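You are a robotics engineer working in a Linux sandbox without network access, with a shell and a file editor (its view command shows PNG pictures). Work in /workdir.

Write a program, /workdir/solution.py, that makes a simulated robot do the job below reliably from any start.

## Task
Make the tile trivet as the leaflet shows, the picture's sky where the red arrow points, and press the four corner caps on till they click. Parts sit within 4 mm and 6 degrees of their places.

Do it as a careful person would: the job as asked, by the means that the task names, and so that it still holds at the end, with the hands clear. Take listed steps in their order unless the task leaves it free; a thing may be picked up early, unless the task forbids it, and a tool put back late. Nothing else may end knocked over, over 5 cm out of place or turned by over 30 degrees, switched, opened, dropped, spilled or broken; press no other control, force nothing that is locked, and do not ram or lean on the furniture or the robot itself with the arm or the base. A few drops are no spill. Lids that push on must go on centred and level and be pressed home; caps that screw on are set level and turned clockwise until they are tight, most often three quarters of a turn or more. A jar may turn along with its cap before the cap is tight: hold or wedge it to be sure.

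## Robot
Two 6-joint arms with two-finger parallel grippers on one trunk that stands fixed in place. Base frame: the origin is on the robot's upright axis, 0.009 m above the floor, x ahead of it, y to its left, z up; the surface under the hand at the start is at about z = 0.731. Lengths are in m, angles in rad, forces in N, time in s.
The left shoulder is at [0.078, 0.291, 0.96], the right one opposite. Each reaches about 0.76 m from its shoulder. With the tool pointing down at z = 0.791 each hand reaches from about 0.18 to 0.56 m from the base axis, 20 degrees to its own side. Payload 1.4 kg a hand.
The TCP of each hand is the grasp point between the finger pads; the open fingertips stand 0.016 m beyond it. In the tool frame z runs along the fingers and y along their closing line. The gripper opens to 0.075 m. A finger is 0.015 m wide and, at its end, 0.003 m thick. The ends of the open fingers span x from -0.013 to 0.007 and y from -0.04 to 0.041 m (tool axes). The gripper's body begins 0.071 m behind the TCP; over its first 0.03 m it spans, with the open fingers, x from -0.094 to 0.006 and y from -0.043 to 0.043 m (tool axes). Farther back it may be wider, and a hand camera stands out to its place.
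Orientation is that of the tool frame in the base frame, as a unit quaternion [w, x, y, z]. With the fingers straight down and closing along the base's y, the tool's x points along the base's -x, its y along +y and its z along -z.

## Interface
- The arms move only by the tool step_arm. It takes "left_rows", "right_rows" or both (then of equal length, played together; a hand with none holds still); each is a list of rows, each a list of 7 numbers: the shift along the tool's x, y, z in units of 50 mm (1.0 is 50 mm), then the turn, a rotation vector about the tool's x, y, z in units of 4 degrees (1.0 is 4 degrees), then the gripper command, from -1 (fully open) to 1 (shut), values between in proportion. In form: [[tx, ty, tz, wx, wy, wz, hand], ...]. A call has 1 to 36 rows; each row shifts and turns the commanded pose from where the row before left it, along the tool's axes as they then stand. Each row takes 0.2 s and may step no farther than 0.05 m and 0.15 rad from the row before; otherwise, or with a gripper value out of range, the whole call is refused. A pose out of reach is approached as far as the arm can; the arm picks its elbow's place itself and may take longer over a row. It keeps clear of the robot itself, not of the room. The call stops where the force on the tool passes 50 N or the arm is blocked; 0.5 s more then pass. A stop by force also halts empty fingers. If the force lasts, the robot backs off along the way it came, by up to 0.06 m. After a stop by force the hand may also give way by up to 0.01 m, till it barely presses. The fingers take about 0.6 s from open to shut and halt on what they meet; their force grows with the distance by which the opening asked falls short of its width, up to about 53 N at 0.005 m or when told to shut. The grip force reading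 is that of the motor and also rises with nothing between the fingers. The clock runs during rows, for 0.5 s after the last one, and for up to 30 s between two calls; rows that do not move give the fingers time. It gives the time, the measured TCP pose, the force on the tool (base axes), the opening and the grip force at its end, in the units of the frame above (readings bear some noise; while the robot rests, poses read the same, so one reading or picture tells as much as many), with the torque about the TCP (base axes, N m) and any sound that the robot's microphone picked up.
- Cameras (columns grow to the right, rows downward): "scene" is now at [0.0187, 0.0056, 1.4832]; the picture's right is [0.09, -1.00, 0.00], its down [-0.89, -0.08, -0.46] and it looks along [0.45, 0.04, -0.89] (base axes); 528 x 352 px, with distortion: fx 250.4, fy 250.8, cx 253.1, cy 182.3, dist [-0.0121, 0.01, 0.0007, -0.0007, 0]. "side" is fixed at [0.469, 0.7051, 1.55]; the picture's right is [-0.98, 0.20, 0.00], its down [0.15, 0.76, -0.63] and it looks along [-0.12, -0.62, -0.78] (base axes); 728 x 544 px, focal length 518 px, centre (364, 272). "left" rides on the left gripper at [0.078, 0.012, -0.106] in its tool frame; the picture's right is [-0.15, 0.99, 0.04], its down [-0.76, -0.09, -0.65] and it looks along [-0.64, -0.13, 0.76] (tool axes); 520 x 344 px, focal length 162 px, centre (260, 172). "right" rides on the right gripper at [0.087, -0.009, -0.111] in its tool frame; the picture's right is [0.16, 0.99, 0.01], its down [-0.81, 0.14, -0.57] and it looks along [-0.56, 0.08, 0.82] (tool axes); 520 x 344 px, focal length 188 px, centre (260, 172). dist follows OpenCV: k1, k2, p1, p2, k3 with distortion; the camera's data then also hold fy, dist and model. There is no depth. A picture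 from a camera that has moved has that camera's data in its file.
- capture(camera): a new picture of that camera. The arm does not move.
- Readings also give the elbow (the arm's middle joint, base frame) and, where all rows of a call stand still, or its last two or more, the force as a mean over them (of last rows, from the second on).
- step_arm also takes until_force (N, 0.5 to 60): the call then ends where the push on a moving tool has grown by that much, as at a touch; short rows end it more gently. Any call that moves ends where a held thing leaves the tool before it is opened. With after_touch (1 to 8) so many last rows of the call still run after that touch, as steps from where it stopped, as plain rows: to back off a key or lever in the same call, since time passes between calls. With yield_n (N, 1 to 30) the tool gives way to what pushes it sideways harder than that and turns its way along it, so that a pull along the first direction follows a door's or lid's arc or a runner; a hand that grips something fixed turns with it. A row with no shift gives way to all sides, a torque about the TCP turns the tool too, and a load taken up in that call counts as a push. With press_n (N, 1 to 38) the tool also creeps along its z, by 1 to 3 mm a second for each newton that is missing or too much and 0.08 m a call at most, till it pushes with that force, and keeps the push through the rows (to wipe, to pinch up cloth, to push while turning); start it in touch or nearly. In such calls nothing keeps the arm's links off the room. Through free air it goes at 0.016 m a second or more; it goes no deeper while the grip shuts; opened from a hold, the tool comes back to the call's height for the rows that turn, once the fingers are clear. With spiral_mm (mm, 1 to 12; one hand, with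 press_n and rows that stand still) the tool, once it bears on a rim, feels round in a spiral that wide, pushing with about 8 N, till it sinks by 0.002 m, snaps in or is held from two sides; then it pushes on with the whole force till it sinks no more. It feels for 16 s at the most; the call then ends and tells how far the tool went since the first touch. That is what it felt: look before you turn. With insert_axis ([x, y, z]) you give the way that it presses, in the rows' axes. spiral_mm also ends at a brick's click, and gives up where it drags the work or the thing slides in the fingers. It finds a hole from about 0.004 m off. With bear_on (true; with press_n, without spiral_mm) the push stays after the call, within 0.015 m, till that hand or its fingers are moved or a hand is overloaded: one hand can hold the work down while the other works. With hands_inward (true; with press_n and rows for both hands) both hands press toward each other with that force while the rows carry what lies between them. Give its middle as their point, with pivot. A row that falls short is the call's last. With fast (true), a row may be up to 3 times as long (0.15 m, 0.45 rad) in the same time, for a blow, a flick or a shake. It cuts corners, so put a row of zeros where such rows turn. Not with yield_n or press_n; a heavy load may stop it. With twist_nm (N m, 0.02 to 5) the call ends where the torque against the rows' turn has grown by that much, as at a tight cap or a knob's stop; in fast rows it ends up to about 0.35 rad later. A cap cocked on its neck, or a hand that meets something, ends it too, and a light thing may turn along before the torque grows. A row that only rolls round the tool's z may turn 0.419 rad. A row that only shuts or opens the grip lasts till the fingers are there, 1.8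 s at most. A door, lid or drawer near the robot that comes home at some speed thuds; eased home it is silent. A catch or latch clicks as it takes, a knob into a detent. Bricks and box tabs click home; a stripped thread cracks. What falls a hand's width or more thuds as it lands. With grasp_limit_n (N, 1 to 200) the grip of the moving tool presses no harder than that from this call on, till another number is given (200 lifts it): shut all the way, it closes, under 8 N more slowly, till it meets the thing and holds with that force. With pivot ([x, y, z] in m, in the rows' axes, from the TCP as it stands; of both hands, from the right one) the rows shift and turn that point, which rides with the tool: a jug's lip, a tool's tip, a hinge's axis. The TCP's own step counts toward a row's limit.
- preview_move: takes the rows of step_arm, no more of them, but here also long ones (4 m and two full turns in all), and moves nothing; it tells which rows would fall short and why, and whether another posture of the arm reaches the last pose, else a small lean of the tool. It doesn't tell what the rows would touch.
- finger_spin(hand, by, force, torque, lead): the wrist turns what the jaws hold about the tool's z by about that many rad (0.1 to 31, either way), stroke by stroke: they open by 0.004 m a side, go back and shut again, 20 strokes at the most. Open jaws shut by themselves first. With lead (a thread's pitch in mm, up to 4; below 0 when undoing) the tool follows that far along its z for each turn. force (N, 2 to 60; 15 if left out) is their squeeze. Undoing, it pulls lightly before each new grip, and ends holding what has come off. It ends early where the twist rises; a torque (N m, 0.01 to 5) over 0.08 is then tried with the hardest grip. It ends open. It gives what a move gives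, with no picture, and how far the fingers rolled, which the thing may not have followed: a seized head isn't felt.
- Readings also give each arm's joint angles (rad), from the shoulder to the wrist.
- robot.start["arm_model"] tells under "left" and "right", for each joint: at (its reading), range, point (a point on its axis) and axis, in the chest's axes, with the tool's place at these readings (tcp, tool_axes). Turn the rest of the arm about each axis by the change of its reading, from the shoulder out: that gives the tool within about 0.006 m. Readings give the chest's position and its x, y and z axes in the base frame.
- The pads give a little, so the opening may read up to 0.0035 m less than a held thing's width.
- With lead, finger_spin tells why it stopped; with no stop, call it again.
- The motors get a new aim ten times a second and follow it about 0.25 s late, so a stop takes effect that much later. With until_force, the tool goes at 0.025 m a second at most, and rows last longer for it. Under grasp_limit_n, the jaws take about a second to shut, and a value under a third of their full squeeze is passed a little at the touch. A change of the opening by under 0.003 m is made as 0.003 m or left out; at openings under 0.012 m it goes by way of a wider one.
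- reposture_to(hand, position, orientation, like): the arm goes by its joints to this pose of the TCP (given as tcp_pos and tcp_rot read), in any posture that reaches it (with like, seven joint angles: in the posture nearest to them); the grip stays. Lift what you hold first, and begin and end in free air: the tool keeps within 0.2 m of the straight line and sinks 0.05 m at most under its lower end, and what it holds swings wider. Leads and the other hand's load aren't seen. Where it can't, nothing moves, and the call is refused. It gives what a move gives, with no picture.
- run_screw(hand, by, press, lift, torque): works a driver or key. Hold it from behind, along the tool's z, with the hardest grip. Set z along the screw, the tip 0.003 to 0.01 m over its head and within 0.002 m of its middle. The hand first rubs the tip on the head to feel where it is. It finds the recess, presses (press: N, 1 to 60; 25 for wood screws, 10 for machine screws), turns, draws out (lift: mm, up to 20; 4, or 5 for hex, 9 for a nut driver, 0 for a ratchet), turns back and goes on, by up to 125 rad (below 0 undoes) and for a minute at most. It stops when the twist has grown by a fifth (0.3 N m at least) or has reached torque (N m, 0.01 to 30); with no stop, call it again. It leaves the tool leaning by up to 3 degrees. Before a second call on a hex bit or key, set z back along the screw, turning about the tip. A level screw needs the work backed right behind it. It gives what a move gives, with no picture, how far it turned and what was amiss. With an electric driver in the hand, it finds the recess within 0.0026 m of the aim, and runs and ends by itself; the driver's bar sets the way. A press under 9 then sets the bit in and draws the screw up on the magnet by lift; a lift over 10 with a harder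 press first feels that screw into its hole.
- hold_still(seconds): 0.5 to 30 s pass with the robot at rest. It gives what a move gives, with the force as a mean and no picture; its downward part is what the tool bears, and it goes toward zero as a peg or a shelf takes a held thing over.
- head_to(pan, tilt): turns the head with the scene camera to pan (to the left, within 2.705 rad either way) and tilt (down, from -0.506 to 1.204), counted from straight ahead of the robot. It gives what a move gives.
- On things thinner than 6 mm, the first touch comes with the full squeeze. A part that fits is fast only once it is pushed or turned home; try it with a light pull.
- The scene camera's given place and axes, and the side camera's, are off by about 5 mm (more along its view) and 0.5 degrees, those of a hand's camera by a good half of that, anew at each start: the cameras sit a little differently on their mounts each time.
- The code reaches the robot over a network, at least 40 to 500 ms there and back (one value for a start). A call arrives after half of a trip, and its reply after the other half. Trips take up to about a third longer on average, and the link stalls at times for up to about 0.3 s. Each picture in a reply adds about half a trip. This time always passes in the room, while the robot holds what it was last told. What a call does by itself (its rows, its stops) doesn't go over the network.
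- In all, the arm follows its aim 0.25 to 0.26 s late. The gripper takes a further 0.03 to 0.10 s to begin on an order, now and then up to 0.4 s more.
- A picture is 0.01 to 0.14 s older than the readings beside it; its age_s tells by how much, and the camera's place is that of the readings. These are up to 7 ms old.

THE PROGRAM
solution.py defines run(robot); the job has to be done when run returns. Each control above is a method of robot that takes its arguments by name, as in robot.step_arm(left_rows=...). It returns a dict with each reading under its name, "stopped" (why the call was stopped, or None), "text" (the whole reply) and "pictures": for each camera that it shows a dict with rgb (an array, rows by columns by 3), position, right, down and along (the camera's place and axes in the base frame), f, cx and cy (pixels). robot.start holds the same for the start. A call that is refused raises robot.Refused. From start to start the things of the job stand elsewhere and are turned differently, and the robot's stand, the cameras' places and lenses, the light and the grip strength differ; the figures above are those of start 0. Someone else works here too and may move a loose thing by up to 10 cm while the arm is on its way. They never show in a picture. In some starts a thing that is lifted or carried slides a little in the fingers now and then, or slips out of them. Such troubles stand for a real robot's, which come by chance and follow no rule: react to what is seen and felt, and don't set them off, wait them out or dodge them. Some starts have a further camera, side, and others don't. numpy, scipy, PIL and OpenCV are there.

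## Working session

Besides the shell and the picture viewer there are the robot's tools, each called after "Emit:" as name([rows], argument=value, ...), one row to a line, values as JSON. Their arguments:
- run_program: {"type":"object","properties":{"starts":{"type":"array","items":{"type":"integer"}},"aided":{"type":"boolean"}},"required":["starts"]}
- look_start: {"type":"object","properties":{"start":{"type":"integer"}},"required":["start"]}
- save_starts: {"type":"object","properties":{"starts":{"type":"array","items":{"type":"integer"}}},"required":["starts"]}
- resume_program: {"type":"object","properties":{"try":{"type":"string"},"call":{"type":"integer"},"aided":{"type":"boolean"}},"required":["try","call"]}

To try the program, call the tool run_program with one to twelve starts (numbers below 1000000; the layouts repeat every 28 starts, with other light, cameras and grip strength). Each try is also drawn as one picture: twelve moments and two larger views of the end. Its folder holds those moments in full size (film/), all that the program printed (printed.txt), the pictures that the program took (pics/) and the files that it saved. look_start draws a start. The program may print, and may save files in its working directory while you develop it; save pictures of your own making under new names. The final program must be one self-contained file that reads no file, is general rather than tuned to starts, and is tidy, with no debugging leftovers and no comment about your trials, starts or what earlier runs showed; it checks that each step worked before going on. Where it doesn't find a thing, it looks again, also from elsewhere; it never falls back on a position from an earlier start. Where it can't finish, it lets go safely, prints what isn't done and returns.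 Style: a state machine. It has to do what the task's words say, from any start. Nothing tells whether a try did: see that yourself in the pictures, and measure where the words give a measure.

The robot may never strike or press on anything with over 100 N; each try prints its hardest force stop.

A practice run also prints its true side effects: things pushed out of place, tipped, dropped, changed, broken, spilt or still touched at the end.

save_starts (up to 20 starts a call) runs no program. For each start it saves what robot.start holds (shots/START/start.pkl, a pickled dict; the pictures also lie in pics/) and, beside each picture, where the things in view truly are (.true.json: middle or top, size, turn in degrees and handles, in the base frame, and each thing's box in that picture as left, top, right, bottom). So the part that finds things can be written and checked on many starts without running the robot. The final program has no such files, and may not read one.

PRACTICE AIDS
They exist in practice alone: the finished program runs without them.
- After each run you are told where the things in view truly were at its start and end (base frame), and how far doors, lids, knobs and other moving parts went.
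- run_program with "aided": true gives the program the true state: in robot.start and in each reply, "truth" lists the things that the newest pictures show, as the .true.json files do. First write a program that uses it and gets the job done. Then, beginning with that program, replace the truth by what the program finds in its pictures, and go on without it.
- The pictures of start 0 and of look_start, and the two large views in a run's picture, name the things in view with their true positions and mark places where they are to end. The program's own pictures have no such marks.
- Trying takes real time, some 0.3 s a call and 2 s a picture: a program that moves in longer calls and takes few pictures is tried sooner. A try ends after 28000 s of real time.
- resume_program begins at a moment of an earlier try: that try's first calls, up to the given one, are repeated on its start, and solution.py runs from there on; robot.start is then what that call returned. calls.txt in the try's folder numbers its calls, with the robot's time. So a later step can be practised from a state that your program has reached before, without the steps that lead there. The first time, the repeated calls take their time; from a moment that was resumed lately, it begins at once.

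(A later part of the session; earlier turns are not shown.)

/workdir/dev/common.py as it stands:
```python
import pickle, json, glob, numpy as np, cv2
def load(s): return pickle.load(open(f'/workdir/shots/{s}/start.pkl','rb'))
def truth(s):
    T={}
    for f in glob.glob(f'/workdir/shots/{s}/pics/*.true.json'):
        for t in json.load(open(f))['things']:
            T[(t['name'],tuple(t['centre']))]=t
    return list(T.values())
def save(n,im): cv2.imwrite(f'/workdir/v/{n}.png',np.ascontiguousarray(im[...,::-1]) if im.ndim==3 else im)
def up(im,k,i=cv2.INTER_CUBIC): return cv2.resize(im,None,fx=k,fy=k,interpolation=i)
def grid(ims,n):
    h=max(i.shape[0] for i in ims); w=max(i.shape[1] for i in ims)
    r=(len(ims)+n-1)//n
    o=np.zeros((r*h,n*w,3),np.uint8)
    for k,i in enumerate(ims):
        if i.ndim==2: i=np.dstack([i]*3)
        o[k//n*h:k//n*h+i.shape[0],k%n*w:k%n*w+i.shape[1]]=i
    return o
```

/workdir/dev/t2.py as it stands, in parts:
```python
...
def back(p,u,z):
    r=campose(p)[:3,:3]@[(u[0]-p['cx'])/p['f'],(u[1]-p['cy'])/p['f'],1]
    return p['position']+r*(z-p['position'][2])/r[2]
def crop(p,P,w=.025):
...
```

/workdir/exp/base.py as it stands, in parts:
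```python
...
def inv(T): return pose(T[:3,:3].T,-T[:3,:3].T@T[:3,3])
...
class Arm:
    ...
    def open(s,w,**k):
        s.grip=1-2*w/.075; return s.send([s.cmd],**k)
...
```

```bash
mkdir -p /workdir/src && cd /workdir/src && cat > 00_head.py <<'E'
"""Builds the tile trivet with a two-armed robot.

The scene camera finds the parts; the hand cameras measure them closely and, by looking at
the board, also tell how far the arms truly are from their readings. A state machine
(class Job) works through the leaflet's steps and checks each one before the next.

Poses are 4x4 matrices in the base frame; most helpers take whole stacks of them.
"""
import cv2
import numpy as np
from scipy import ndimage
from scipy.optimize import least_squares
from scipy.spatial.transform import Rotation

MM = 0.001
DEG = np.pi / 180
X, Y, Z = 0, 1, 2
UP = np.array([0.0, 0.0, 1.0])


class Setback(Exception):
    """A step did not work out; the job lets go, looks again and retries."""
E
cat > 10_geometry.py <<'E'
# ---------------------------------------------------------------- geometry

def shift(x=0.0, y=0.0, z=0.0):
    place = np.stack(np.broadcast_arrays(x, y, z), -1)
    pose = np.tile(np.eye(4), place.shape[:-1] + (1, 1))
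    pose[..., :3, 3] = place
    return pose


def spin(axis, angle):
    pose = np.tile(np.eye(4), np.shape(angle) + (1, 1))
    i, j = (axis + 1) % 3, (axis + 2) % 3
    pose[..., i, i] = pose[..., j, j] = np.cos(angle)
    pose[..., j, i] = np.sin(angle)
    pose[..., i, j] = -np.sin(angle)
    return pose


def level(x, y, z, yaw):
    return shift(x, y, z) @ spin(Z, yaw)


def raised(pose, height):
    return shift(z=height) @ pose


def inverse(pose):
    return np.linalg.inv(pose)


def origin(pose):
    return pose[..., :3, 3]


def heading(pose):
    return np.arctan2(pose[..., 1, 0], pose[..., 0, 0])


def wrapped(angle):
    return (angle + np.pi) % (2 * np.pi) - np.pi


def length(vector):
    return np.linalg.norm(vector, axis=-1)


def carried(pose, points):
    """Points (n x 3) given in the pose's frame, in the frame that the pose is given in."""
    return points @ np.swapaxes(pose[..., :3, :3], -1, -2) + pose[..., None, :3, 3]


def from_twist(twist):
    """The pose for a shift and a rotation vector."""
    pose = shift(*twist[:3])
    pose[:3, :3] = Rotation.from_rotvec(twist[3:]).as_matrix()
    return pose


def between(start, end):
    """The shift and rotation vector that lead from start to end, in the axes of start."""
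    step = inverse(start) @ end
    return np.concatenate([origin(step), Rotation.from_matrix(step[..., :3, :3]).as_rotvec()], -1)


def combinations(*choices):
    """One flat array for each list of choices; together they run through all combinations."""
    return [grid.ravel() for grid in np.meshgrid(*choices, indexing="ij")]


# ---------------------------------------------------------------- kinematics

SHOULDERS = {"left": np.array([0.06, 0.3, 0.96]), "right": np.array([0.06, -0.3, 0.96])}
CRANK, UPPER_ARM, FOREARM, WRIST_LINK, ELBOW_BEND = 0.02, 0.264, 0.2522, 0.074, 0.2402
WRIST = shift(-0.044, 0, -0.1663)
DOWN = spin(Y, np.pi)
JOINTS_LOW = np.array([-2.5, -1.5, 0.42, -1.5, -1.5, -2.02])
JOINTS_HIGH = np.array([2.5, 2.0, 3.0, 1.5, 1.5, 2.02])


def forward(side, joints):
    """The tool's pose at these joint angles."""
    q = np.moveaxis(joints, -1, 0)
    return (shift(*SHOULDERS[side]) @ spin(Z, q[0]) @ shift(CRANK)
            @ spin(Y, q[1]) @ shift(z=UPPER_ARM)
            @ spin(Y, q[2] - ELBOW_BEND) @ shift(z=FOREARM)
            @ spin(Y, q[3] + ELBOW_BEND) @ shift(z=WRIST_LINK)
            @ DOWN @ spin(X, q[4]) @ spin(Z, q[5]) @ DOWN @ inverse(WRIST))


def backward(side, pose):
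    """The joint angles for a tool pose; out of reach, the elbow comes out straight."""
    x, y, z = np.moveaxis(origin(pose @ WRIST) - SHOULDERS[side], -1, 0)
    swing = np.arctan2(y, x)
    hand = spin(Z, -swing) @ pose @ DOWN
    pitch = np.arctan2(hand[..., 0, 2], hand[..., 2, 2])
    out = np.hypot(x, y) - CRANK + WRIST_LINK * np.sin(pitch)
    up = z + WRIST_LINK * np.cos(pitch)
    cosine = (out ** 2 + up ** 2 - UPPER_ARM ** 2 - FOREARM ** 2) / (2 * UPPER_ARM * FOREARM)
    elbow = np.arccos(np.clip(cosine, -1, 1))
    lift = np.arctan2(out, up) - np.arctan2(FOREARM * np.sin(elbow),
                                            UPPER_ARM + FOREARM * np.cos(elbow))
    return np.stack([swing, lift, elbow + ELBOW_BEND, pitch + np.pi - lift - elbow - ELBOW_BEND,
                     -np.arcsin(hand[..., 1, 2]),
                     np.arctan2(hand[..., 1, 0], hand[..., 1, 1])], -1)


def joint_errors(joints, errors):
    """True minus read joint angles: a fixed offset each, and sag under the arm's weight."""
    q = np.moveaxis(joints, -1, 0)
    wrist = 0.12 * np.sin(q[1] + q[2] + q[3]) * np.cos(q[4])
    elbow = wrist + 0.5 * np.sin(q[1] + q[2] - ELBOW_BEND)
    shoulder = elbow + 0.9 * np.sin(q[1])
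    sag = np.zeros_like(joints)
    sag[..., 1:5] = np.stack([shoulder, elbow, wrist, 0.12 * np.sin(q[4])], -1) * errors[6:10]
    return errors[:6] + sag
E
cd /workdir && cat > build.py <<'E'
import glob,sys
parts=[open(f).read().strip('\n') for f in sorted(glob.glob('/workdir/src/*.py'))]
parts+=[open(f'/workdir/exp/{n}.py').read() for n in sys.argv[1:]]
open('/workdir/solution.py','w').write('\n\n\n'.join(parts)+'\n')
E
cat > dev/lib.py <<'E'
import glob,sys,os,pickle,json,time
for _f in sorted(glob.glob('/workdir/src/*.py')): exec(compile(open(_f).read(),_f,'exec'))
from common import load,truth,save,up,grid
np.set_printoptions(precision=2,suppress=True,linewidth=200)
E
cd dev && cat > t3.py <<'E'
from lib import *
import importlib
B={}; exec(open('/workdir/exp/base.py').read(),B)
q=np.array([.3,.5,1.4,.7,.3,-1.]); print(abs(forward('left',q)-B['fk']('left',q)).max(), backward('left',forward('left',q)))
# tile textures from close views
np.set_printoptions(precision=2,suppress=True,linewidth=200)
out,Bd,k,tr=pickle.load(open('cal21.pkl','rb'))
E={}
for h in('left','right'):
    S=[s for s in out if s['h']==h]
    R=np.array([s['T'] for s in S]); M=inverse(R)@np.array([B['campose'](s['pic']) for s in S]); C=np.array([s['C'] for s in S]); Q=backward(h,R)
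    sd=np.r_[[.04]*6,[.03]*4,[.003]*3,[.006]*3]
    f=lambda x:between(forward(h,Q+joint_errors(Q,x))@M@from_twist(x[10:]),C)/[.0005,.0005,.0005,.002,.002,.002]
    o=least_squares(lambda x:np.r_[f(x).ravel(),x/sd],np.zeros(16),x_scale=sd,loss='soft_l1'); E[h]=o.x; print(f(o.x).std(0),o.x/sd)
d=pickle.load(open('../runs/007_start21/d.pkl','rb'))
for s in d['snaps']:
    h=s['h']; x=E[h]; q=backward(h,s['T']); s['TT']=forward(h,q+joint_errors(q,x)); s['C']=s['TT']@inverse(s['T'])@B['campose'](s['pic'])@from_twist(x[10:])
pickle.dump(d,open('d7.pkl','wb'))
P={t['name']:t for t in d['truth']}; P['path tile']=dict(centre=[.425,-.31,.747],yaw=0)
ims=[]
for s in d['snaps']:
    if 'tile' in s['tag']:
        t=P[s['tag']]; T=inverse(s['C'])@level(*t['centre'][:2],.7525,t['yaw']*DEG); p=s['pic']
        g=np.linspace(-.04,.04,200); gx,gy=np.meshgrid(g,-g); c=carried(T,np.c_[gx.ravel(),gy.ravel(),0*gx.ravel()])
        u=(c[:,:2]/c[:,2:]*p['f']+[p['cx']-.5,p['cy']-.5]).reshape(200,200,2).astype('f')
        ims.append(cv2.remap(p['rgb'],u,None,cv2.INTER_CUBIC))
save('a',grid(ims,8))
E
python t3.py
```

```text
2.7755575615628914e-16 [ 0.3  0.5  1.4  0.7  0.3 -1. ]
[1.49 1.6  1.25 1.15 1.59 1.26] [-0.31 -0.07 -0.49 -0.38  0.89  0.27  0.07  1.98  0.41 -2.88 -1.27 -0.4   0.54 -1.05 -0.73 -0.12]
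[1.52 2.12 1.92 0.7  1.38 1.15] [ 0.32  0.79 -0.61  0.24 -1.11  1.51 -0.24  0.44 -0.11  0.7   0.53  1.14  0.06  1.34  0.31 -0.02]
```

View /workdir/v/a.png

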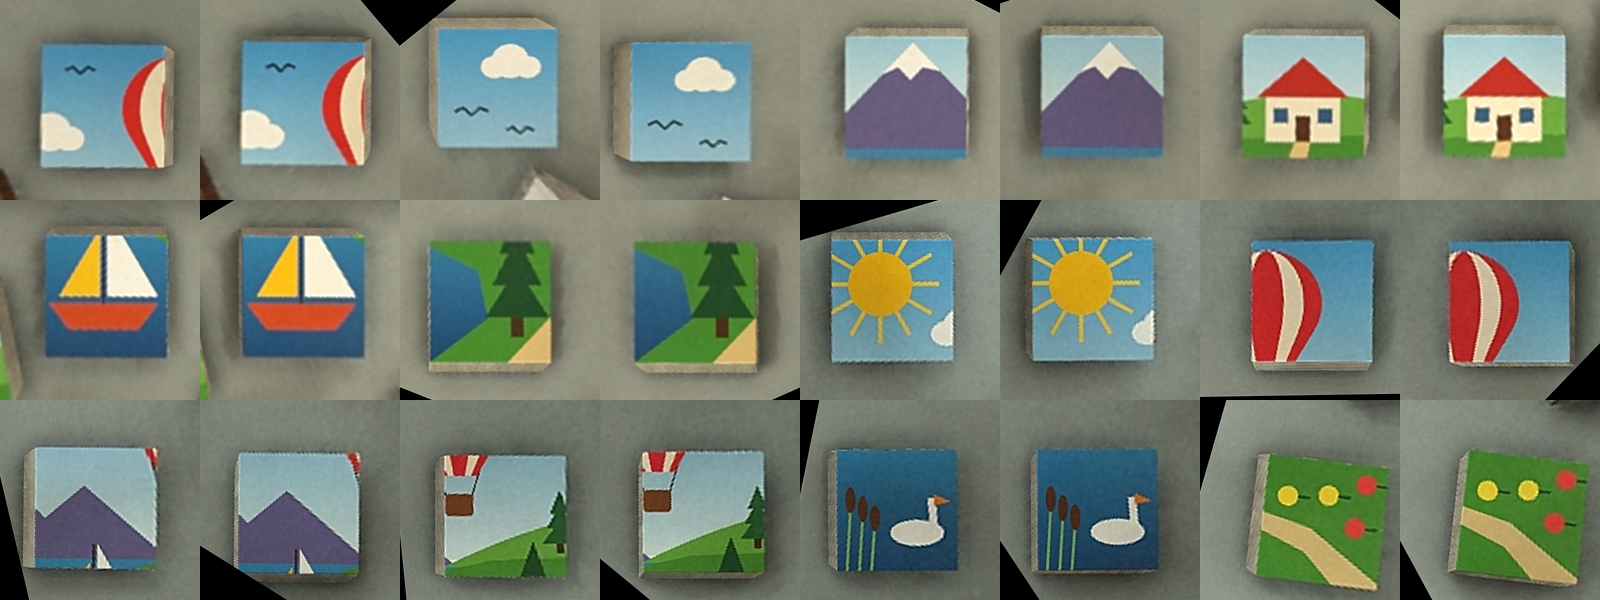

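```bash
cd /workdir/src && cat > 30_vision.py <<'E'
# ---------------------------------------------------------------- vision

def tones(rgb):
    """Brightness and two colour contrasts, in which exposure and colour cast are offsets."""
    mix = np.array([[0.2, 1.0, 0.5], [0.2, -1.0, 0.5], [0.2, 0.0, -1.0]], np.float32)
    return np.log(np.asarray(rgb, np.float32) + 25) @ mix


def shaded(eye, points, boxes):
    """Which points have one of the boxes between them and the eye."""
    steps = (boxes - points[:, None, None]) / (eye - points + 1e-12)[:, None, None]
    enter, leave = steps.min(2).max(-1), steps.max(2).min(-1)
    return ((enter < leave) & (leave > 0) & (enter < 1)).any(1)


class View:
    """A picture without lens distortion, and the pose of its camera."""

    def __init__(self, picture, pose):
        self.pose = pose
        self.focal = picture["f"]
        self.centre = np.array([picture["cx"], picture["cy"]]) - 0.5
        self.rgb = np.asarray(picture["rgb"], np.float32)
        if picture.get("dist") is not None:
            plain = np.array([[self.focal, 0, self.centre[0]], [0, self.focal, self.centre[1]],
                              [0, 0, 1]])
            lens = plain.copy()
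            lens[1, 1] = picture["fy"]
            maps = cv2.initUndistortRectifyMap(lens, np.asarray(picture["dist"]), None, plain,
                                               self.rgb.shape[1::-1], cv2.CV_32FC1)
            self.rgb = cv2.remap(self.rgb, *maps, cv2.INTER_CUBIC).clip(0, 255)
        self.clear = np.pad(np.ones(np.subtract(self.rgb.shape[:2], 6), np.uint8), 3)

    def pixels(self, points):
        local = carried(inverse(self.pose), points)
        return local[..., :2] / np.maximum(local[..., 2:], 1e-3) * self.focal + self.centre

    def blank(self, points):
        """Leaves out what lies behind the hull of these points."""
        cv2.fillConvexPoly(self.clear, cv2.convexHull(self.pixels(points).round().astype(np.int32)), 0)

    def shows(self, points):
        spots = self.pixels(points).astype(np.float32)
        seen = cv2.remap(self.clear, spots.reshape(-1, spots.shape[-2], 2), None, cv2.INTER_NEAREST)
        return seen.reshape(spots.shape[:-1]) > 0

    def colours(self, spots):
        return cv2.remap(self.rgb, spots.astype(np.float32), None, cv2.INTER_LINEAR,
                         borderMode=cv2.BORDER_REPLICATE)

    def from_above(self, plane, xs, ys):
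        """The picture laid onto a plane (columns along its x), and which cells it covers."""
        points = carried(plane, np.dstack(np.meshgrid(xs, ys, 0.0)))
        return self.colours(self.pixels(points)), self.shows(points)

    def likeness(self, shape, pose, reach, turns, cell):
        """How well the shape's top matches on a grid of places round a pose, at its best turn.

        Returns the places, their scores (1 is perfect) and their turns, in the pose's frame.
        """
        half = int(shape.radius / cell) + 1
        xs, ys = (cell * np.arange(-n, n + 1) for n in half + np.int32(np.ones(2) * reach / cell))
        rgb, seen = self.from_above(pose @ shift(z=shape.face), xs, ys)
        picture = tones(cv2.GaussianBlur(rgb, (0, 0), 0.6))
        picture -= np.median(picture[seen], 0) if seen.any() else 0
        picture[~seen] = 0
        moments = np.dstack([picture, (picture ** 2).sum(2)])
        scores = []
        for turn in turns:
            pattern, weight = shape.pattern(turn, cell, half)
            sums = cv2.filter2D(moments, -1, weight)[half:-half, half:-half]
            energy = sums[..., 3] - (sums[..., :3] ** 2).sum(2) / weight.sum()
            weighted = pattern * weight[..., None]
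            common = cv2.matchTemplate(picture, weighted, cv2.TM_CCORR)
            scores.append(2 * common / (energy + (weighted * pattern).sum()))
        places = np.dstack(np.meshgrid(xs[half:-half], ys[half:-half], 0.0))
        return (places.reshape(-1, 3), np.max(scores, 0).ravel(),
                np.asarray(turns)[np.argmax(scores, 0)].ravel())

    def search(self, shape, pose, reach, turns, cell):
        """The best match near a pose, and its score."""
        places, scores, turns = self.likeness(shape, pose, reach, turns, cell)
        best = scores.argmax()
        return pose @ level(*places[best], turns[best]), scores[best]

    def trace(self, pose, edges, radius):
        """Looks across each edge sample for the edge; gives pixels, normals and what was found."""
        spots = self.pixels(carried(pose, edges[:, :3]))
        along = self.pixels(carried(pose, edges[:, :3] + 1e-4 * edges[:, 3:6])) - spots
        normals = along[:, ::-1] * [1, -1] / length(along)[:, None]
        offsets = np.arange(-radius - 3, radius + 3.1, 0.5)
        profile = np.sqrt(self.colours(spots[:, None] + offsets[:, None] * normals[:, None]) + 25)
        step = length(ndimage.gaussian_filter1d(profile, 1.4, 1, order=1))
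        line = 3 * ndimage.gaussian_filter1d(profile.mean(2), 1.4, 1, order=2, truncate=6)
        strength, offsets = np.where(edges[:, 6:] > 0, line, step)[:, 5:-5], offsets[6:-6]
        before, here, after = strength[:, :-2], strength[:, 1:-1], strength[:, 2:]
        peaks = (here > before) & (here >= after) & (here > 0.08)
        merit = peaks * np.sqrt(np.abs(here)) * np.exp(-(offsets / radius) ** 2)
        pick = np.arange(len(edges)), merit.argmax(1)
        bend = np.minimum(before - 2 * here + after, -1e-9)
        found = offsets[pick[1]] + (0.25 * (before - after) / bend)[pick].clip(-0.25, 0.25)
        return spots + found[:, None] * normals, normals, peaks[pick]

    def fit(self, shape, guess, spread, others=(), radii=(4, 2, 2)):
        """Moves the shape's edges onto the picture's, keeping near the guess by its spread.

        Others are (shape, pose) pairs that may hide it. Returns the pose and the share of
        the visible edges that agree with it.
        """
        pose, stiffness = guess, np.asarray(spread) ** -2.0
        for radius in radii:
            edges = shape.edges_from(origin(inverse(pose) @ self.pose))
            points = carried(pose, edges[:, :3])
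            visible = self.shows(points)
            for other, place in others:
                visible &= ~shaded(origin(inverse(place) @ self.pose),
                                   carried(inverse(place), points), grown(other.boxes, 1.5 * MM))
            edges = edges[visible]
            if len(edges) < 6:
                return guess, 0.0
            spots, normals, found = self.trace(pose, edges, radius)
            for _ in range(5):
                relative = inverse(self.pose) @ pose
                local = carried(relative, edges[:, :3])
                miss = ((spots - self.pixels(carried(pose, edges[:, :3]))) * normals).sum(1)
                slope = np.c_[normals, -(normals * local[:, :2]).sum(1) / local[:, 2]]
                slope = self.focal / local[:, 2:] * slope @ relative[:3, :3]
                slope = np.c_[slope, np.cross(edges[:, :3], slope)]
                weighted = slope.T * found / (1 + (4 * miss / radius) ** 2) / 0.5
                pose = pose @ from_twist(np.linalg.solve(
                    weighted @ slope + np.diag(stiffness),
                    weighted @ miss - stiffness * between(guess, pose)))
        return pose, np.mean(found & (np.abs(miss) < 0.7))


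def camera_pose(picture):
    pose = shift(*picture["position"])
    axes = np.column_stack([picture["right"], picture["down"], picture["along"]])
    pose[:3, :3] = Rotation.from_matrix(axes).as_matrix()
    return pose
E
cat > 22_shapes.py <<'E'
TABLE, WHITE, BEIGE, RED = (125, 130, 122), (235, 232, 222), (224, 208, 178), (195, 55, 45)
WOOD, BRASS = (125, 78, 52), (165, 125, 55)
ARROW = np.array([[0, 54.8], [-31.3, 7.25], [-11.8, 7.25], [-11.8, -50.5],
                  [11.8, -50.5], [11.8, 7.25], [31.3, 7.25]])
CORNERS = np.array([[-1, 1], [1, 1], [1, -1], [-1, -1]])
PEGS = CORNERS * [107.0, 83.0]
PITCH = 48.4
BOARD_HEIGHT, PEG_HEIGHT, RAIL_HEIGHT, TILE_HEIGHT = 12, 24, 14, 10
CAP_PROFILE = [(7.5, 0), (7.5, 7), (4.5, 10)]


def box(half_x, half_y, bottom, top, x=0, y=0):
    return [[x - half_x, y - half_y, bottom], [x + half_x, y + half_y, top]]


def grown(boxes, margin):
    return boxes + np.array([[-margin], [margin]])


def stroke(start, end, z=0, drawn=False):
    """Edge samples along a line: point, direction, and whether it is a thin drawn line."""
    run = np.subtract(end, start)
    span = length(run)
    return [[*(start + run * at / span), z, *run / span, 0, drawn]
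            for at in np.linspace(2, span - 2, int(span / 3) + 1)]


def outline(corners, z=0):
    return sum((stroke(a, b, z) for a, b in zip(corners, np.roll(corners, 1, 0))), [])


def circle(radius, z, x=0, count=24):
    return [[x + radius * np.cos(a), radius * np.sin(a), z, -np.sin(a), np.cos(a), 0, False]
            for a in np.arange(count) * 2 * np.pi / count]


class Shape:
    """A kind of part: its bulk as boxes, its edges, and its look from above.

    It is described in nominal millimetres and kept in metres, at the kit's scale.
    """

    def __init__(self, kind, scale, boxes, edges, face, rim=6):
        self.kind, self.unit = kind, scale * MM
        self.boxes = np.array(boxes) * self.unit
        self.edges = np.array(edges) * np.repeat([self.unit, 1], [3, 4])
        self.face = face * self.unit
        self.size = self.boxes[:, 1].max(0)
        columns, rows = 2 * np.int32(np.round(self.size[:2] / self.unit) + rim)
        self.look = np.full((rows, columns, 3), TABLE, np.float32)
        self.middle = np.array([columns - 1, rows - 1]) / 2
        self.radius = length(self.middle) * self.unit

    def paint(self, corners, colour):
        inside = corners - 0.5 * np.sign(corners) + self.middle
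        cv2.fillPoly(self.look, [np.int32(np.round(inside))], colour)

    def pattern(self, turn, cell, half):
        """The look, turned and resampled, as zero-mean tones, and the weight of each cell."""
        warp = cv2.getRotationMatrix2D(self.middle, -turn / DEG, self.unit / cell)
        warp[:, 2] += half - self.middle
        size = (2 * half + 1,) * 2
        soft = cv2.GaussianBlur(self.look, (0, 0), 0.75 * cell / self.unit)
        pattern = tones(cv2.warpAffine(soft, warp, size, borderMode=cv2.BORDER_REPLICATE))
        weight = cv2.warpAffine(np.ones(soft.shape[:2], np.float32), warp, size)
        return pattern - np.tensordot(weight, pattern) / weight.sum(), weight

    def edges_from(self, eye):
        """The edge samples that an eye at this point of the shape's frame sees."""
        points = self.edges[:, :3]
        if self.kind == "cap":
            shadow = (points - eye)[:, :2] / (eye - points)[:, 2:]
            return self.edges[cv2.convexHull(shadow.astype(np.float32), returnPoints=False)[:, 0]]
        return self.edges[~shaded(eye, points, grown(self.boxes, -0.2 * MM))]


def board_shape(scale):
    rim, field = CORNERS * [121, 97], CORNERS * [96.5, 72.4]
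    lines = sum([stroke((x, -72), (x, 72), drawn=True) for x in (-PITCH, 0, PITCH)]
                + [stroke((-96, y), (96, y), drawn=True) for y in (-PITCH / 2, PITCH / 2)], [])
    lines = [s for s in lines if cv2.pointPolygonTest(np.float32(ARROW), s[:2], True) < -4]
    boxes = [box(121, 97, -BOARD_HEIGHT, 0)] + [box(3, 3, 0, PEG_HEIGHT, *peg) for peg in PEGS]
    shape = Shape("board", scale, boxes, outline(rim) + outline(field) + outline(ARROW) + lines,
                  0, rim=12)
    for corners, colour in (rim, WHITE), (field, BEIGE), (ARROW, RED):
        shape.paint(corners, colour)
    return shape


def rail_shape(scale, long):
    """A long rail has its half laps on top, a short one below."""
    hole, lap = (PEGS[1, 0], RAIL_HEIGHT) if long else (PEGS[1, 1], RAIL_HEIGHT / 2)
    whole, middle = CORNERS * [hole + 10, 10], CORNERS * [hole - 10, 10]
    edges = outline(whole if long else middle, RAIL_HEIGHT)
    for end in -1, 1:
        edges += circle(3.75, lap, end * hole)
        if not long:
            corners = np.array([[-10, 10], [10, 10], [10, -10], [-10, -10]]) * end + [end * hole, 0]
            edges += sum((stroke(a, b, lap) for a, b in zip(corners, corners[1:])), [])
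    boxes = [box(*middle[1], 0, RAIL_HEIGHT), box(*whole[1], lap - RAIL_HEIGHT / 2, lap)]
    shape = Shape("rail", scale, boxes, edges, RAIL_HEIGHT, rim=10)
    shape.paint(whole, WOOD)
    return shape


def tile_shape(scale, row, column):
    shape = Shape("tile", scale, [box(23.9, 23.9, 0, TILE_HEIGHT)],
                  outline(CORNERS * 23.7, TILE_HEIGHT), TILE_HEIGHT)
    lines = PICTURE.split()[16 * row:16 * row + 16]
    face = [[PALETTE[letter] for letter in line[16 * column:16 * column + 16]] for line in lines]
    shape.look[6:-6, 6:-6] = np.kron(face, np.ones((3, 3, 1)))
    return shape


def cap_shape(scale):
    radius, height = np.max(CAP_PROFILE, 0)
    edges = sum((circle(*ring, count=48) for ring in CAP_PROFILE), [])
    shape = Shape("cap", scale, [box(radius, radius, 0, height)], edges, height / 2, rim=8)
    shape.paint(np.array(circle(radius + 0.5, 0))[:, :2], BRASS)
    return shape
E
cd ../dev && cat > tex.py <<'E'
from lib import *
d=pickle.load(open('d7.pkl','rb')); k=1.058
P={t['name']:t for t in d['truth']}; P['path tile']=dict(centre=[.434,-.318,.747],yaw=83)
names='sun cloud balloon birds peak ridge basket house swan boat fir path'.split()
sh=Shape('tile',k,[box(23.9,23.9,0,10)],outline(CORNERS*23.7,10),10)
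pic=np.zeros((3*96,4*96,3),'f')
for s in d['snaps']:
    if 'tile' in s['tag']:
        t=P[s['tag']]; v=View(s['pic'],s['C']); T0=level(*t['centre'][:2],.7415,t['yaw']*DEG)
        T,q=max((v.fit(sh,T0@shift(x,y),[.005,.005,.002,.004,.004,.05],radii=(3,2,2)) for x in(-.002,0,.002) for y in (-.002,0,.003,.006)),key=lambda r:r[1])
        g=(np.arange(96)-47.5)/96*47*k*MM; im,_=v.from_above(T@shift(z=.01*k),g,-g)
        g=np.linspace(-.05,.05,40); bg,ok=v.from_above(T,g,g); ok[6:-6,6:-6]=0; bg=np.median(bg[ok],0)
        print(s['tag'],round(q,2),between(T0,T)[:3]*1000,bg)
        i=names.index(s['tag'].split()[0]); pic[i//4*96:i//4*96+96,i%4*96:i%4*96+96]+=im*(np.array(TABLE)/bg*bg.mean()/np.mean(TABLE))*(135/bg.mean())**.6/2
np.save('pic.npy',pic)
small=cv2.resize(pic,(64,48),interpolation=cv2.INTER_AREA)
save('a',grid([up(pic.clip(0,255).astype('u1'),2),up(small.clip(0,255).astype('u1'),12,cv2.INTER_NEAREST)],2))
cv2.setRNGSeed(1)
g=cv2.morphologyEx(pic,cv2.MORPH_GRADIENT,np.ones((3,3))).max(2)
_,l,c=cv2.kmeans(pic[g<30],20,None,(3,50,.1),5,cv2.KMEANS_PP_CENTERS); print([(tuple(int(x) for x in a),int(n)) for a,n in zip(c,np.bincount(l[:,0]))])
E
python tex.py
```

```text
cloud tile 0.94 [ 0.11 -2.32 -1.34] [125.94 126.22 110.22]
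cloud tile 0.97 [ 0.48 -1.99 -1.2 ] [136.19 136.17 118.18]
birds tile 1.0 [ 2.04  1.25 -3.93] [136.94 136.95 118.28]
birds tile 1.0 [ 0.27 -1.1  -3.16] [140.7  142.19 122.41]
peak tile 0.94 [ 2.16 -0.16 -1.63] [146.59 146.   126.44]
peak tile 0.98 [ 1.46 -0.19 -2.37] [138.12 137.28 118.57]
house tile 0.98 [ 0.26 -0.08 -2.37] [141.82 141.57 122.88]
house tile 0.97 [ 2.07 -0.08 -2.17] [149.97 150.12 130.02]
boat tile 0.97 [ 1.87 -0.95 -3.13] [131.03 130.74 111.88]
boat tile 0.91 [-1.72  5.36  4.61] [142.49 138.69 116.49]
fir tile 0.97 [-2.87  1.85 -3.96] [147.09 147.54 127.96]
fir tile 0.91 [-2.67  0.84 -2.68] [144.23 144.71 125.4 ]
sun tile 1.0 [-2.59 -1.82 -2.73] [125.98 131.03 117.34]
sun tile 0.98 [-1.4  -0.2  -2.31] [123.97 129.53 117.77]
balloon tile 0.77 [ 3.19 -5.05  5.23] [124.36 129.57 117.17]
balloon tile 0.97 [ 1.95  0.96 -4.17] [114.65 119.79 107.34]
ridge tile 0.98 [ 0.76 -2.73 -2.96] [119.72 124.71 112.  ]
ridge tile 0.77 [-1.16 -0.47  0.13] [117.62 122.06 109.58]
basket tile 0.62 [ 4.   -1.68 -2.7 ] [115.84 121.25 108.42]
basket tile 0.59 [0.44 2.95 0.52] [110.09 115.16 102.94]
swan tile 0.75 [ 1.78  0.02 -4.54] [107.63 112.36 100.76]
swan tile 0.98 [ 1.25 -2.49 -4.17] [105.92 110.81  98.97]
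path tile 0.92 [-1.4  -2.49 -2.74] [129.47 135.36 123.  ]
path tile 1.0 [ 2.03 -1.92 -3.1 ] [126.14 131.34 119.69]
[((64, 125, 166), 2716), ((219, 169, 25), 2087), ((147, 183, 199), 9604), ((43, 69, 39), 2176), ((194, 53, 41), 3915), ((93, 87, 124), 7234), ((226, 216, 190), 2452), ((71, 128, 47), 9764), ((46, 100, 137), 5095), ((200, 171, 114), 2248), ((114, 161, 182), 4134), ((234, 235, 228), 2712), ((40, 79, 114), 5399), ((130, 147, 151), 2686), ((83, 149, 189), 7625), ((168, 198, 208), 6465), ((85, 108, 123), 2628), ((139, 74, 64), 602), ((99, 155, 63), 1479), ((115, 169, 201), 5581)]
```

View /workdir/v/a.png

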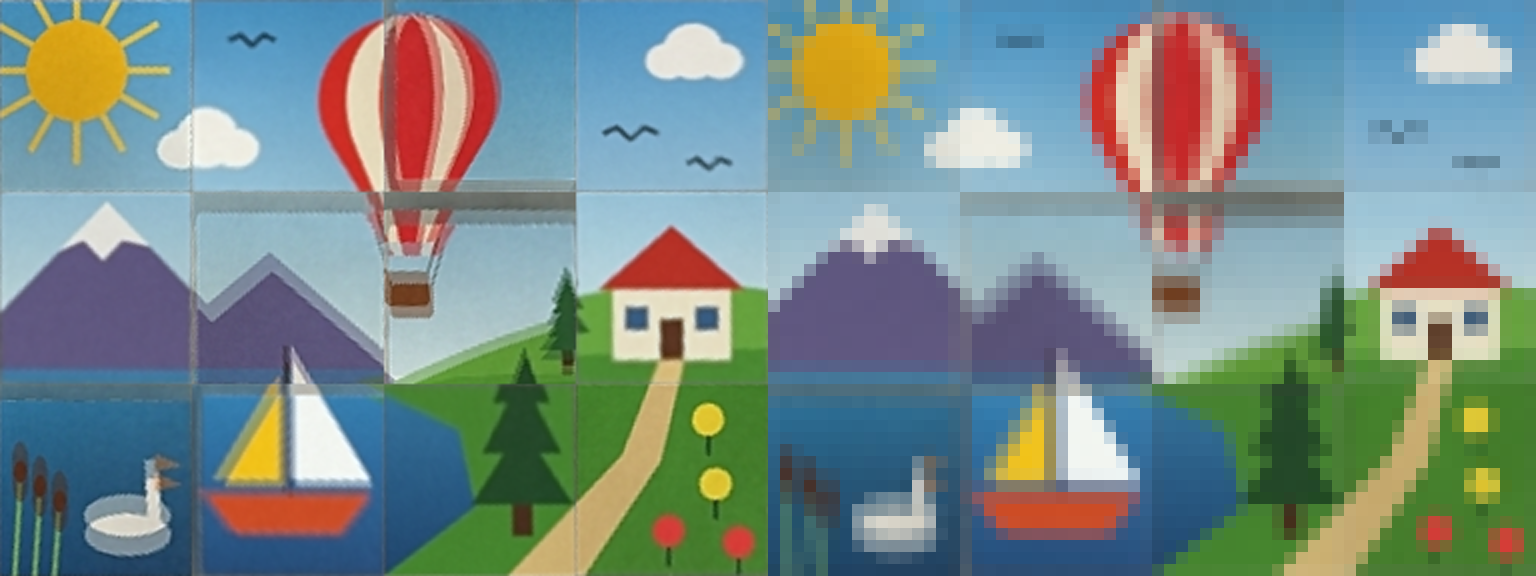

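```bash
cd /workdir/dev && sed -i 's/CORNERS \* 23.7/CORNERS * 23.45/' ../src/22_shapes.py && sed -i 's/CORNERS\*23.7/CORNERS*23.45/; s/\[.005,.005,.002,.004/[.005,.005,.0004,.004/; s/for y in (-.002,0,.003,.006)/for y in (-.006,-.003,0,.003)/; s#/96\*47\*k#/96*46*k#' tex.py && cat >> tex.py <<'E'
PAL={'.':(165,196,208),':':(118,168,198),'-':(82,146,186),'=':(50,108,148),'~':(40,80,116),'W':(232,230,216),'Y':(222,172,25),'y':(160,168,115),'R':(196,48,40),'M':(92,85,124),'G':(70,128,46),'g':(100,156,63),'F':(38,74,40),'P':(208,178,112),'B':(92,55,35),'r':(212,135,118)}
C=np.array(list(PAL.values()),'f'); L=np.array(list(PAL))
dist=((small[:,:,None]-C)**2).sum(3)
for i in range(48):
  for j in range(64):
    if not(i<16 and j<16): dist[i,j,7]+=1500
    if not(18<i<32 and j<34): dist[i,j,9]+=2500
idx=dist.argmin(2)
txt='\n'.join(''.join(r) for r in L[idx]); print(txt)
items=[f'"{k}": {v}' for k,v in PAL.items()]
open('../src/20_picture.py','w').write('# ---------------------------------------------------------------- the kit\n\n# The trivet\'s picture, sky up: 4 x 3 tiles of 16 x 16 letters.\nPICTURE = """\n'+txt+'\n"""\nPALETTE = {'+',\n           '.join(', '.join(items[i:i+4]) for i in range(0,16,4))+'}\n')
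E
sed -i 's/np.kron(face, np.ones/np.kron(face[::-1], np.ones/' ../src/22_shapes.py; python tex.py | cut -c1-70 | awk 'NR<=24{printf "%s %s %s %s %s %s| ", $1,$3,$4,$5,$6,$7} NR>25{print}'
```

```text
cloud 0.94 [ 0.93 -2.41 -0.02]| cloud 0.97 [ 1.09 -1.45 0.03]| birds 0.75 [ 0.31 2.93 -1.19]| birds 0.89 [-1.84 -0.89 -1.21] [141.| peak 0.92 [ 2.11 3.82 -0.75]| peak 0.97 [ 1.03 0.94 -0.53]| house 0.98 [ 0.98 0.84 -0.49]| house 0.97 [ 1.87 1.05 -0.43]| boat 0.92 [ 2.35 0.76 -0.52]| boat 0.91 [ 1.8 0.67 -0.69]| fir 0.78 [-3.33 0.04 -0.86] [147.28| fir 0.91 [-1.8 -0.44 -0.34] [144.51| sun 1.0 [-2.9 -0.74 -0.62] [125.96| sun 0.97 [-2.29 0.25 -0.35] [123.67| balloon 0.53 [ 0.16 0.16 -0.4| balloon 0.8 [ 3.01 -0.13 -0.91]| ridge 0.89 [-0.77 -3.13 -0.83] [119.77| ridge 0.85 [-1.45 -6.29 0.61] [117.94| basket 0.88 [ 2.87 -6.52 -0.73]| basket 0.86 [ 1.83 -4.29 -0.65]| swan 0.81 [-0.14 -4.16 -0.88] [108.19| swan 0.88 [-0.01 -3.38 -1.01] [106.5| path 0.89 [-1.13 -1.1 -0.48] [129.56| path 0.94 [ 1.32 -0.71 -0.64]| ---y--y--y------------------------------------------------------
---y-yy-y-----------------------yyrr----------------------------
y--yYYYYY--yy-----------------RPrrRrrrM=---------------:WWW.----
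-yyYYYYYYYy:--------==------MRrWrRRRrPrRM-------------:WWWWW.:--
--yYYYYYYYy-----------------RRWWRRRRrPrrMM-----------:WWWWWWW.-:
yyYYYYYYYYPyyy::::-:::-----RRrWWRRRRrrPrRM------::-:-:WWWWWWW.::
--YYYYYYYYy::::::::::::::::RRWWPBRRRrrPrRr------:::::::......:::
--yYYYYYYYy--:::::::::::::yRRWWPBRRRrrWrRRM-----::::::::::::::::
-yyYYYYYYyyy::::::::::::::rRRWWPBRRRrrWrRRM:-:::::::::::::::::::
y--yYYYYP:::y:::WW.:::::::rRRWWPRRRRrrPrRRy:::::::::::::::::::::
:--y--y:yy:::::WWWWW:::::::RRWWPRRRRrrPrRr-:::::::--:--:::::::::
::yy--y::y:::.WWWWWWW.:::::rRrWWBRRRrrrrRr::::::::::-:::::::::::
::y:::y::::::WWWWWWWW.::::::RRWWRRRRrPrrry::::::::::::::::::::::
::::::y::::::.WWWWWWW.::::::rRPWrRRRrPrrr:::::::::::::::::---:::
::::::::::::::::.........:::.RrWrRRRrrrr:::::::::::::::::.::.:::
::::::::::::::::.............rRWrrRrrrry::::::::::::::::::::::::
::::::::::::::::..............:RPRRWrr::::::::::................
...............................rWRRPR:::::::::::................
........WW.....................:.rrry:::::::::::................
.......WWWW........................::::................RR.......
........WW.........................:...........:......RRRR......
....::M:.:MM-:.......:M:........BBBg..........:g.....RRRRRR.....
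...:MMMM-MMMMM:.....:MMM:.......BBBg..........gF...rRRRRRRRRr...
...MMMMMMMMMMMM....-MMMMMM......BBBg..........GF..rRRRRRRRRRRr..
..MMMMMMMMMMMMM--.MMMMMMMMM...................GF.ygWWWWWWWWWWggg
.-MMMMMMMMMMMMMMMMMMMMMMMMMM................ygFFgggW..WWWW..Wggg
-MMMMMMMMMMMMMMMMMMMMMMMMMMMM............ygggGFFgggW==WPPW~=Wggg
MMMMMMMMMMMMMMMMMMMMMMMMMMMMMM:........ggggGgGFFGggW::WBBW:.Wggg
MMMMMMMMMMMMMMMMMMMMMMMMMMMMMMM:....yggggggFggGFgggWWWWBBWWWWggg
MMMMMMMMMMMMMMMMMMMMMMMM:MMMMMMM..ygggggggGFGGGggggWWWWBBWWWWgGG
MMMMMMMMMMMMMMMMM==MMMMM.:MMMMMMMggGGGGGGGFFFGGGGGGggggPPggggGGG
MMMMMMMMMMMMMMMM=======M:.====~GGGGGGGGGGGFFFGGGGGGGGGyPPGGGGGGG
=================----=PMWW.---==GGGGGGGGGFFFFGGGGGGGGGPPgGGGGGGG
=====================yYMWWW-=====GGGGGGGGFFFFGGGGGGGGgPPgGggGGGG
=====================YYMWWW.=======GGGGGGGFFFGGGGGGGGPPPGgYYgGGG
====================PYYMWWWW:========GGGGFFFFFGGGGGGgPPPGgYYgGGG
=~======~===~~=~====YYYgWWWWW=========GGGFFFFFGGGGGGyPPgGGGGGGGG
=B~~~~~~~~~~~~~~===PYYYgWWWWW.========~GFFFFFFGGGGGGPPPgGGGGGGGG
~B~F~~~~~~~~yRM~==yYYYYgWWWWWW-=======~GGGFFFGGGGGGyPPPGGGGGGGGG
~BFB~~~~~~~~.M~~==PYYYPMWWWWWW.=~=====~GGFFFFFGGGGyPPPgGGGgYYGGG
~~~BBF~~~~~~.=~~==MMMMM~========~~~~~~~GFFFFFFFGGyPPPyGGGGYYYGGG
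~~~~BF~~-:.:.=~~=RRRRRRRRRRRRRM=~~~~~~~~FFFFFFFGyPPPPGGGGGGggGGG
~~~~~~~.WWWWW.~~~MRRRRRRRRRRRR==~~~~~~~GGGGBGGGgPPPPgGGGGGGGGGGG
~~~~~~~.WWWWW.~~~~RRRRRRRRRRR~==~~~~~~GGGGGBGGgPPPPyGGBRRGGGGGGG
~~~~~~~~-...:~~~~~~MMMMMMMMM~~~~~~~~~GGGGGGFGgPPPPPGGGRRRGGGBRRG
~~~~~~~~~~~~~~~~~~~~~~~~~~~~~~~~~~~GGGGGGGGGgPPPPPgGGGGBGGGGRRRG
~~~~~~~~~~~~~~~~~~~~~~~~~~~~~~~~~~GGGGGGGGGgPPPPPyGGGGGGGGGGGBGG
~~~~~~~~~~~~~~~~~~~~~~~~~~~~~~~~~GGGGGGGGGgPPPPPPGGGGGGGGGGGGGGG
```

```bash
cd /workdir/dev && cat > t4.py <<'E'
from lib import *
d=pickle.load(open('d7.pkl','rb'))
FINGER=np.array([[5,0,16],[-2,0,16],[5,2.5,16],[-2,2.5,16],[7,0,8],[7,5,8],[7,0,-30],[7,16,-28],[4,25,-45],[-40,0,-24],[-85,0,-70],[-80,30,-71],[-20,30,-71]])*MM
ims=[]
def draw(s,T,w,crop,z):
    v=View(s['pic'],s['C']); im=up(s['pic']['rgb'],z)
    for g in(1,-1):
        u=(v.pixels(carried(T,(FINGER+[0,w/2,0])*[1,g,1]))+.5)*z-.5
        cv2.polylines(im,[cv2.convexHull(u.round().astype(np.int32))],True,(255,0,255),1)
        for i,p in enumerate(u.astype(int)): cv2.putText(im,str(i),tuple(p),0,.35,(0,255,255))
    x0,y0,x1,y1=crop; return im[y0*z:y1*z,x0*z:x1*z]
for tag in('leaf','card'):
    s=[s for s in d['snaps'] if s['tag']==tag][-1]; ims.append(draw(s,s['TT'],s['width'],(90,120,420,344),3))
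for s in [s for s in d['snaps'] if s['tag']=='hand'][:2]:
    v=View(s['pic'],s['C']); T=s['other'][0]
    # orthographic side views of the other hand
    pl=T@(spin(X,np.pi/2) if len(ims)==2 else spin(Z,np.pi/2)@spin(X,np.pi/2))
    g=np.arange(-.13,.1,.00025); im,_=v.from_above(pl,g,np.arange(-.12,.04,.00025)); im=im.astype('u1'); im[::40,::4]=255; im[::4,::40]=255
    ims.append(im)
save('a',grid(ims,2))
E
python t4.py
```

```text
(no output)
```

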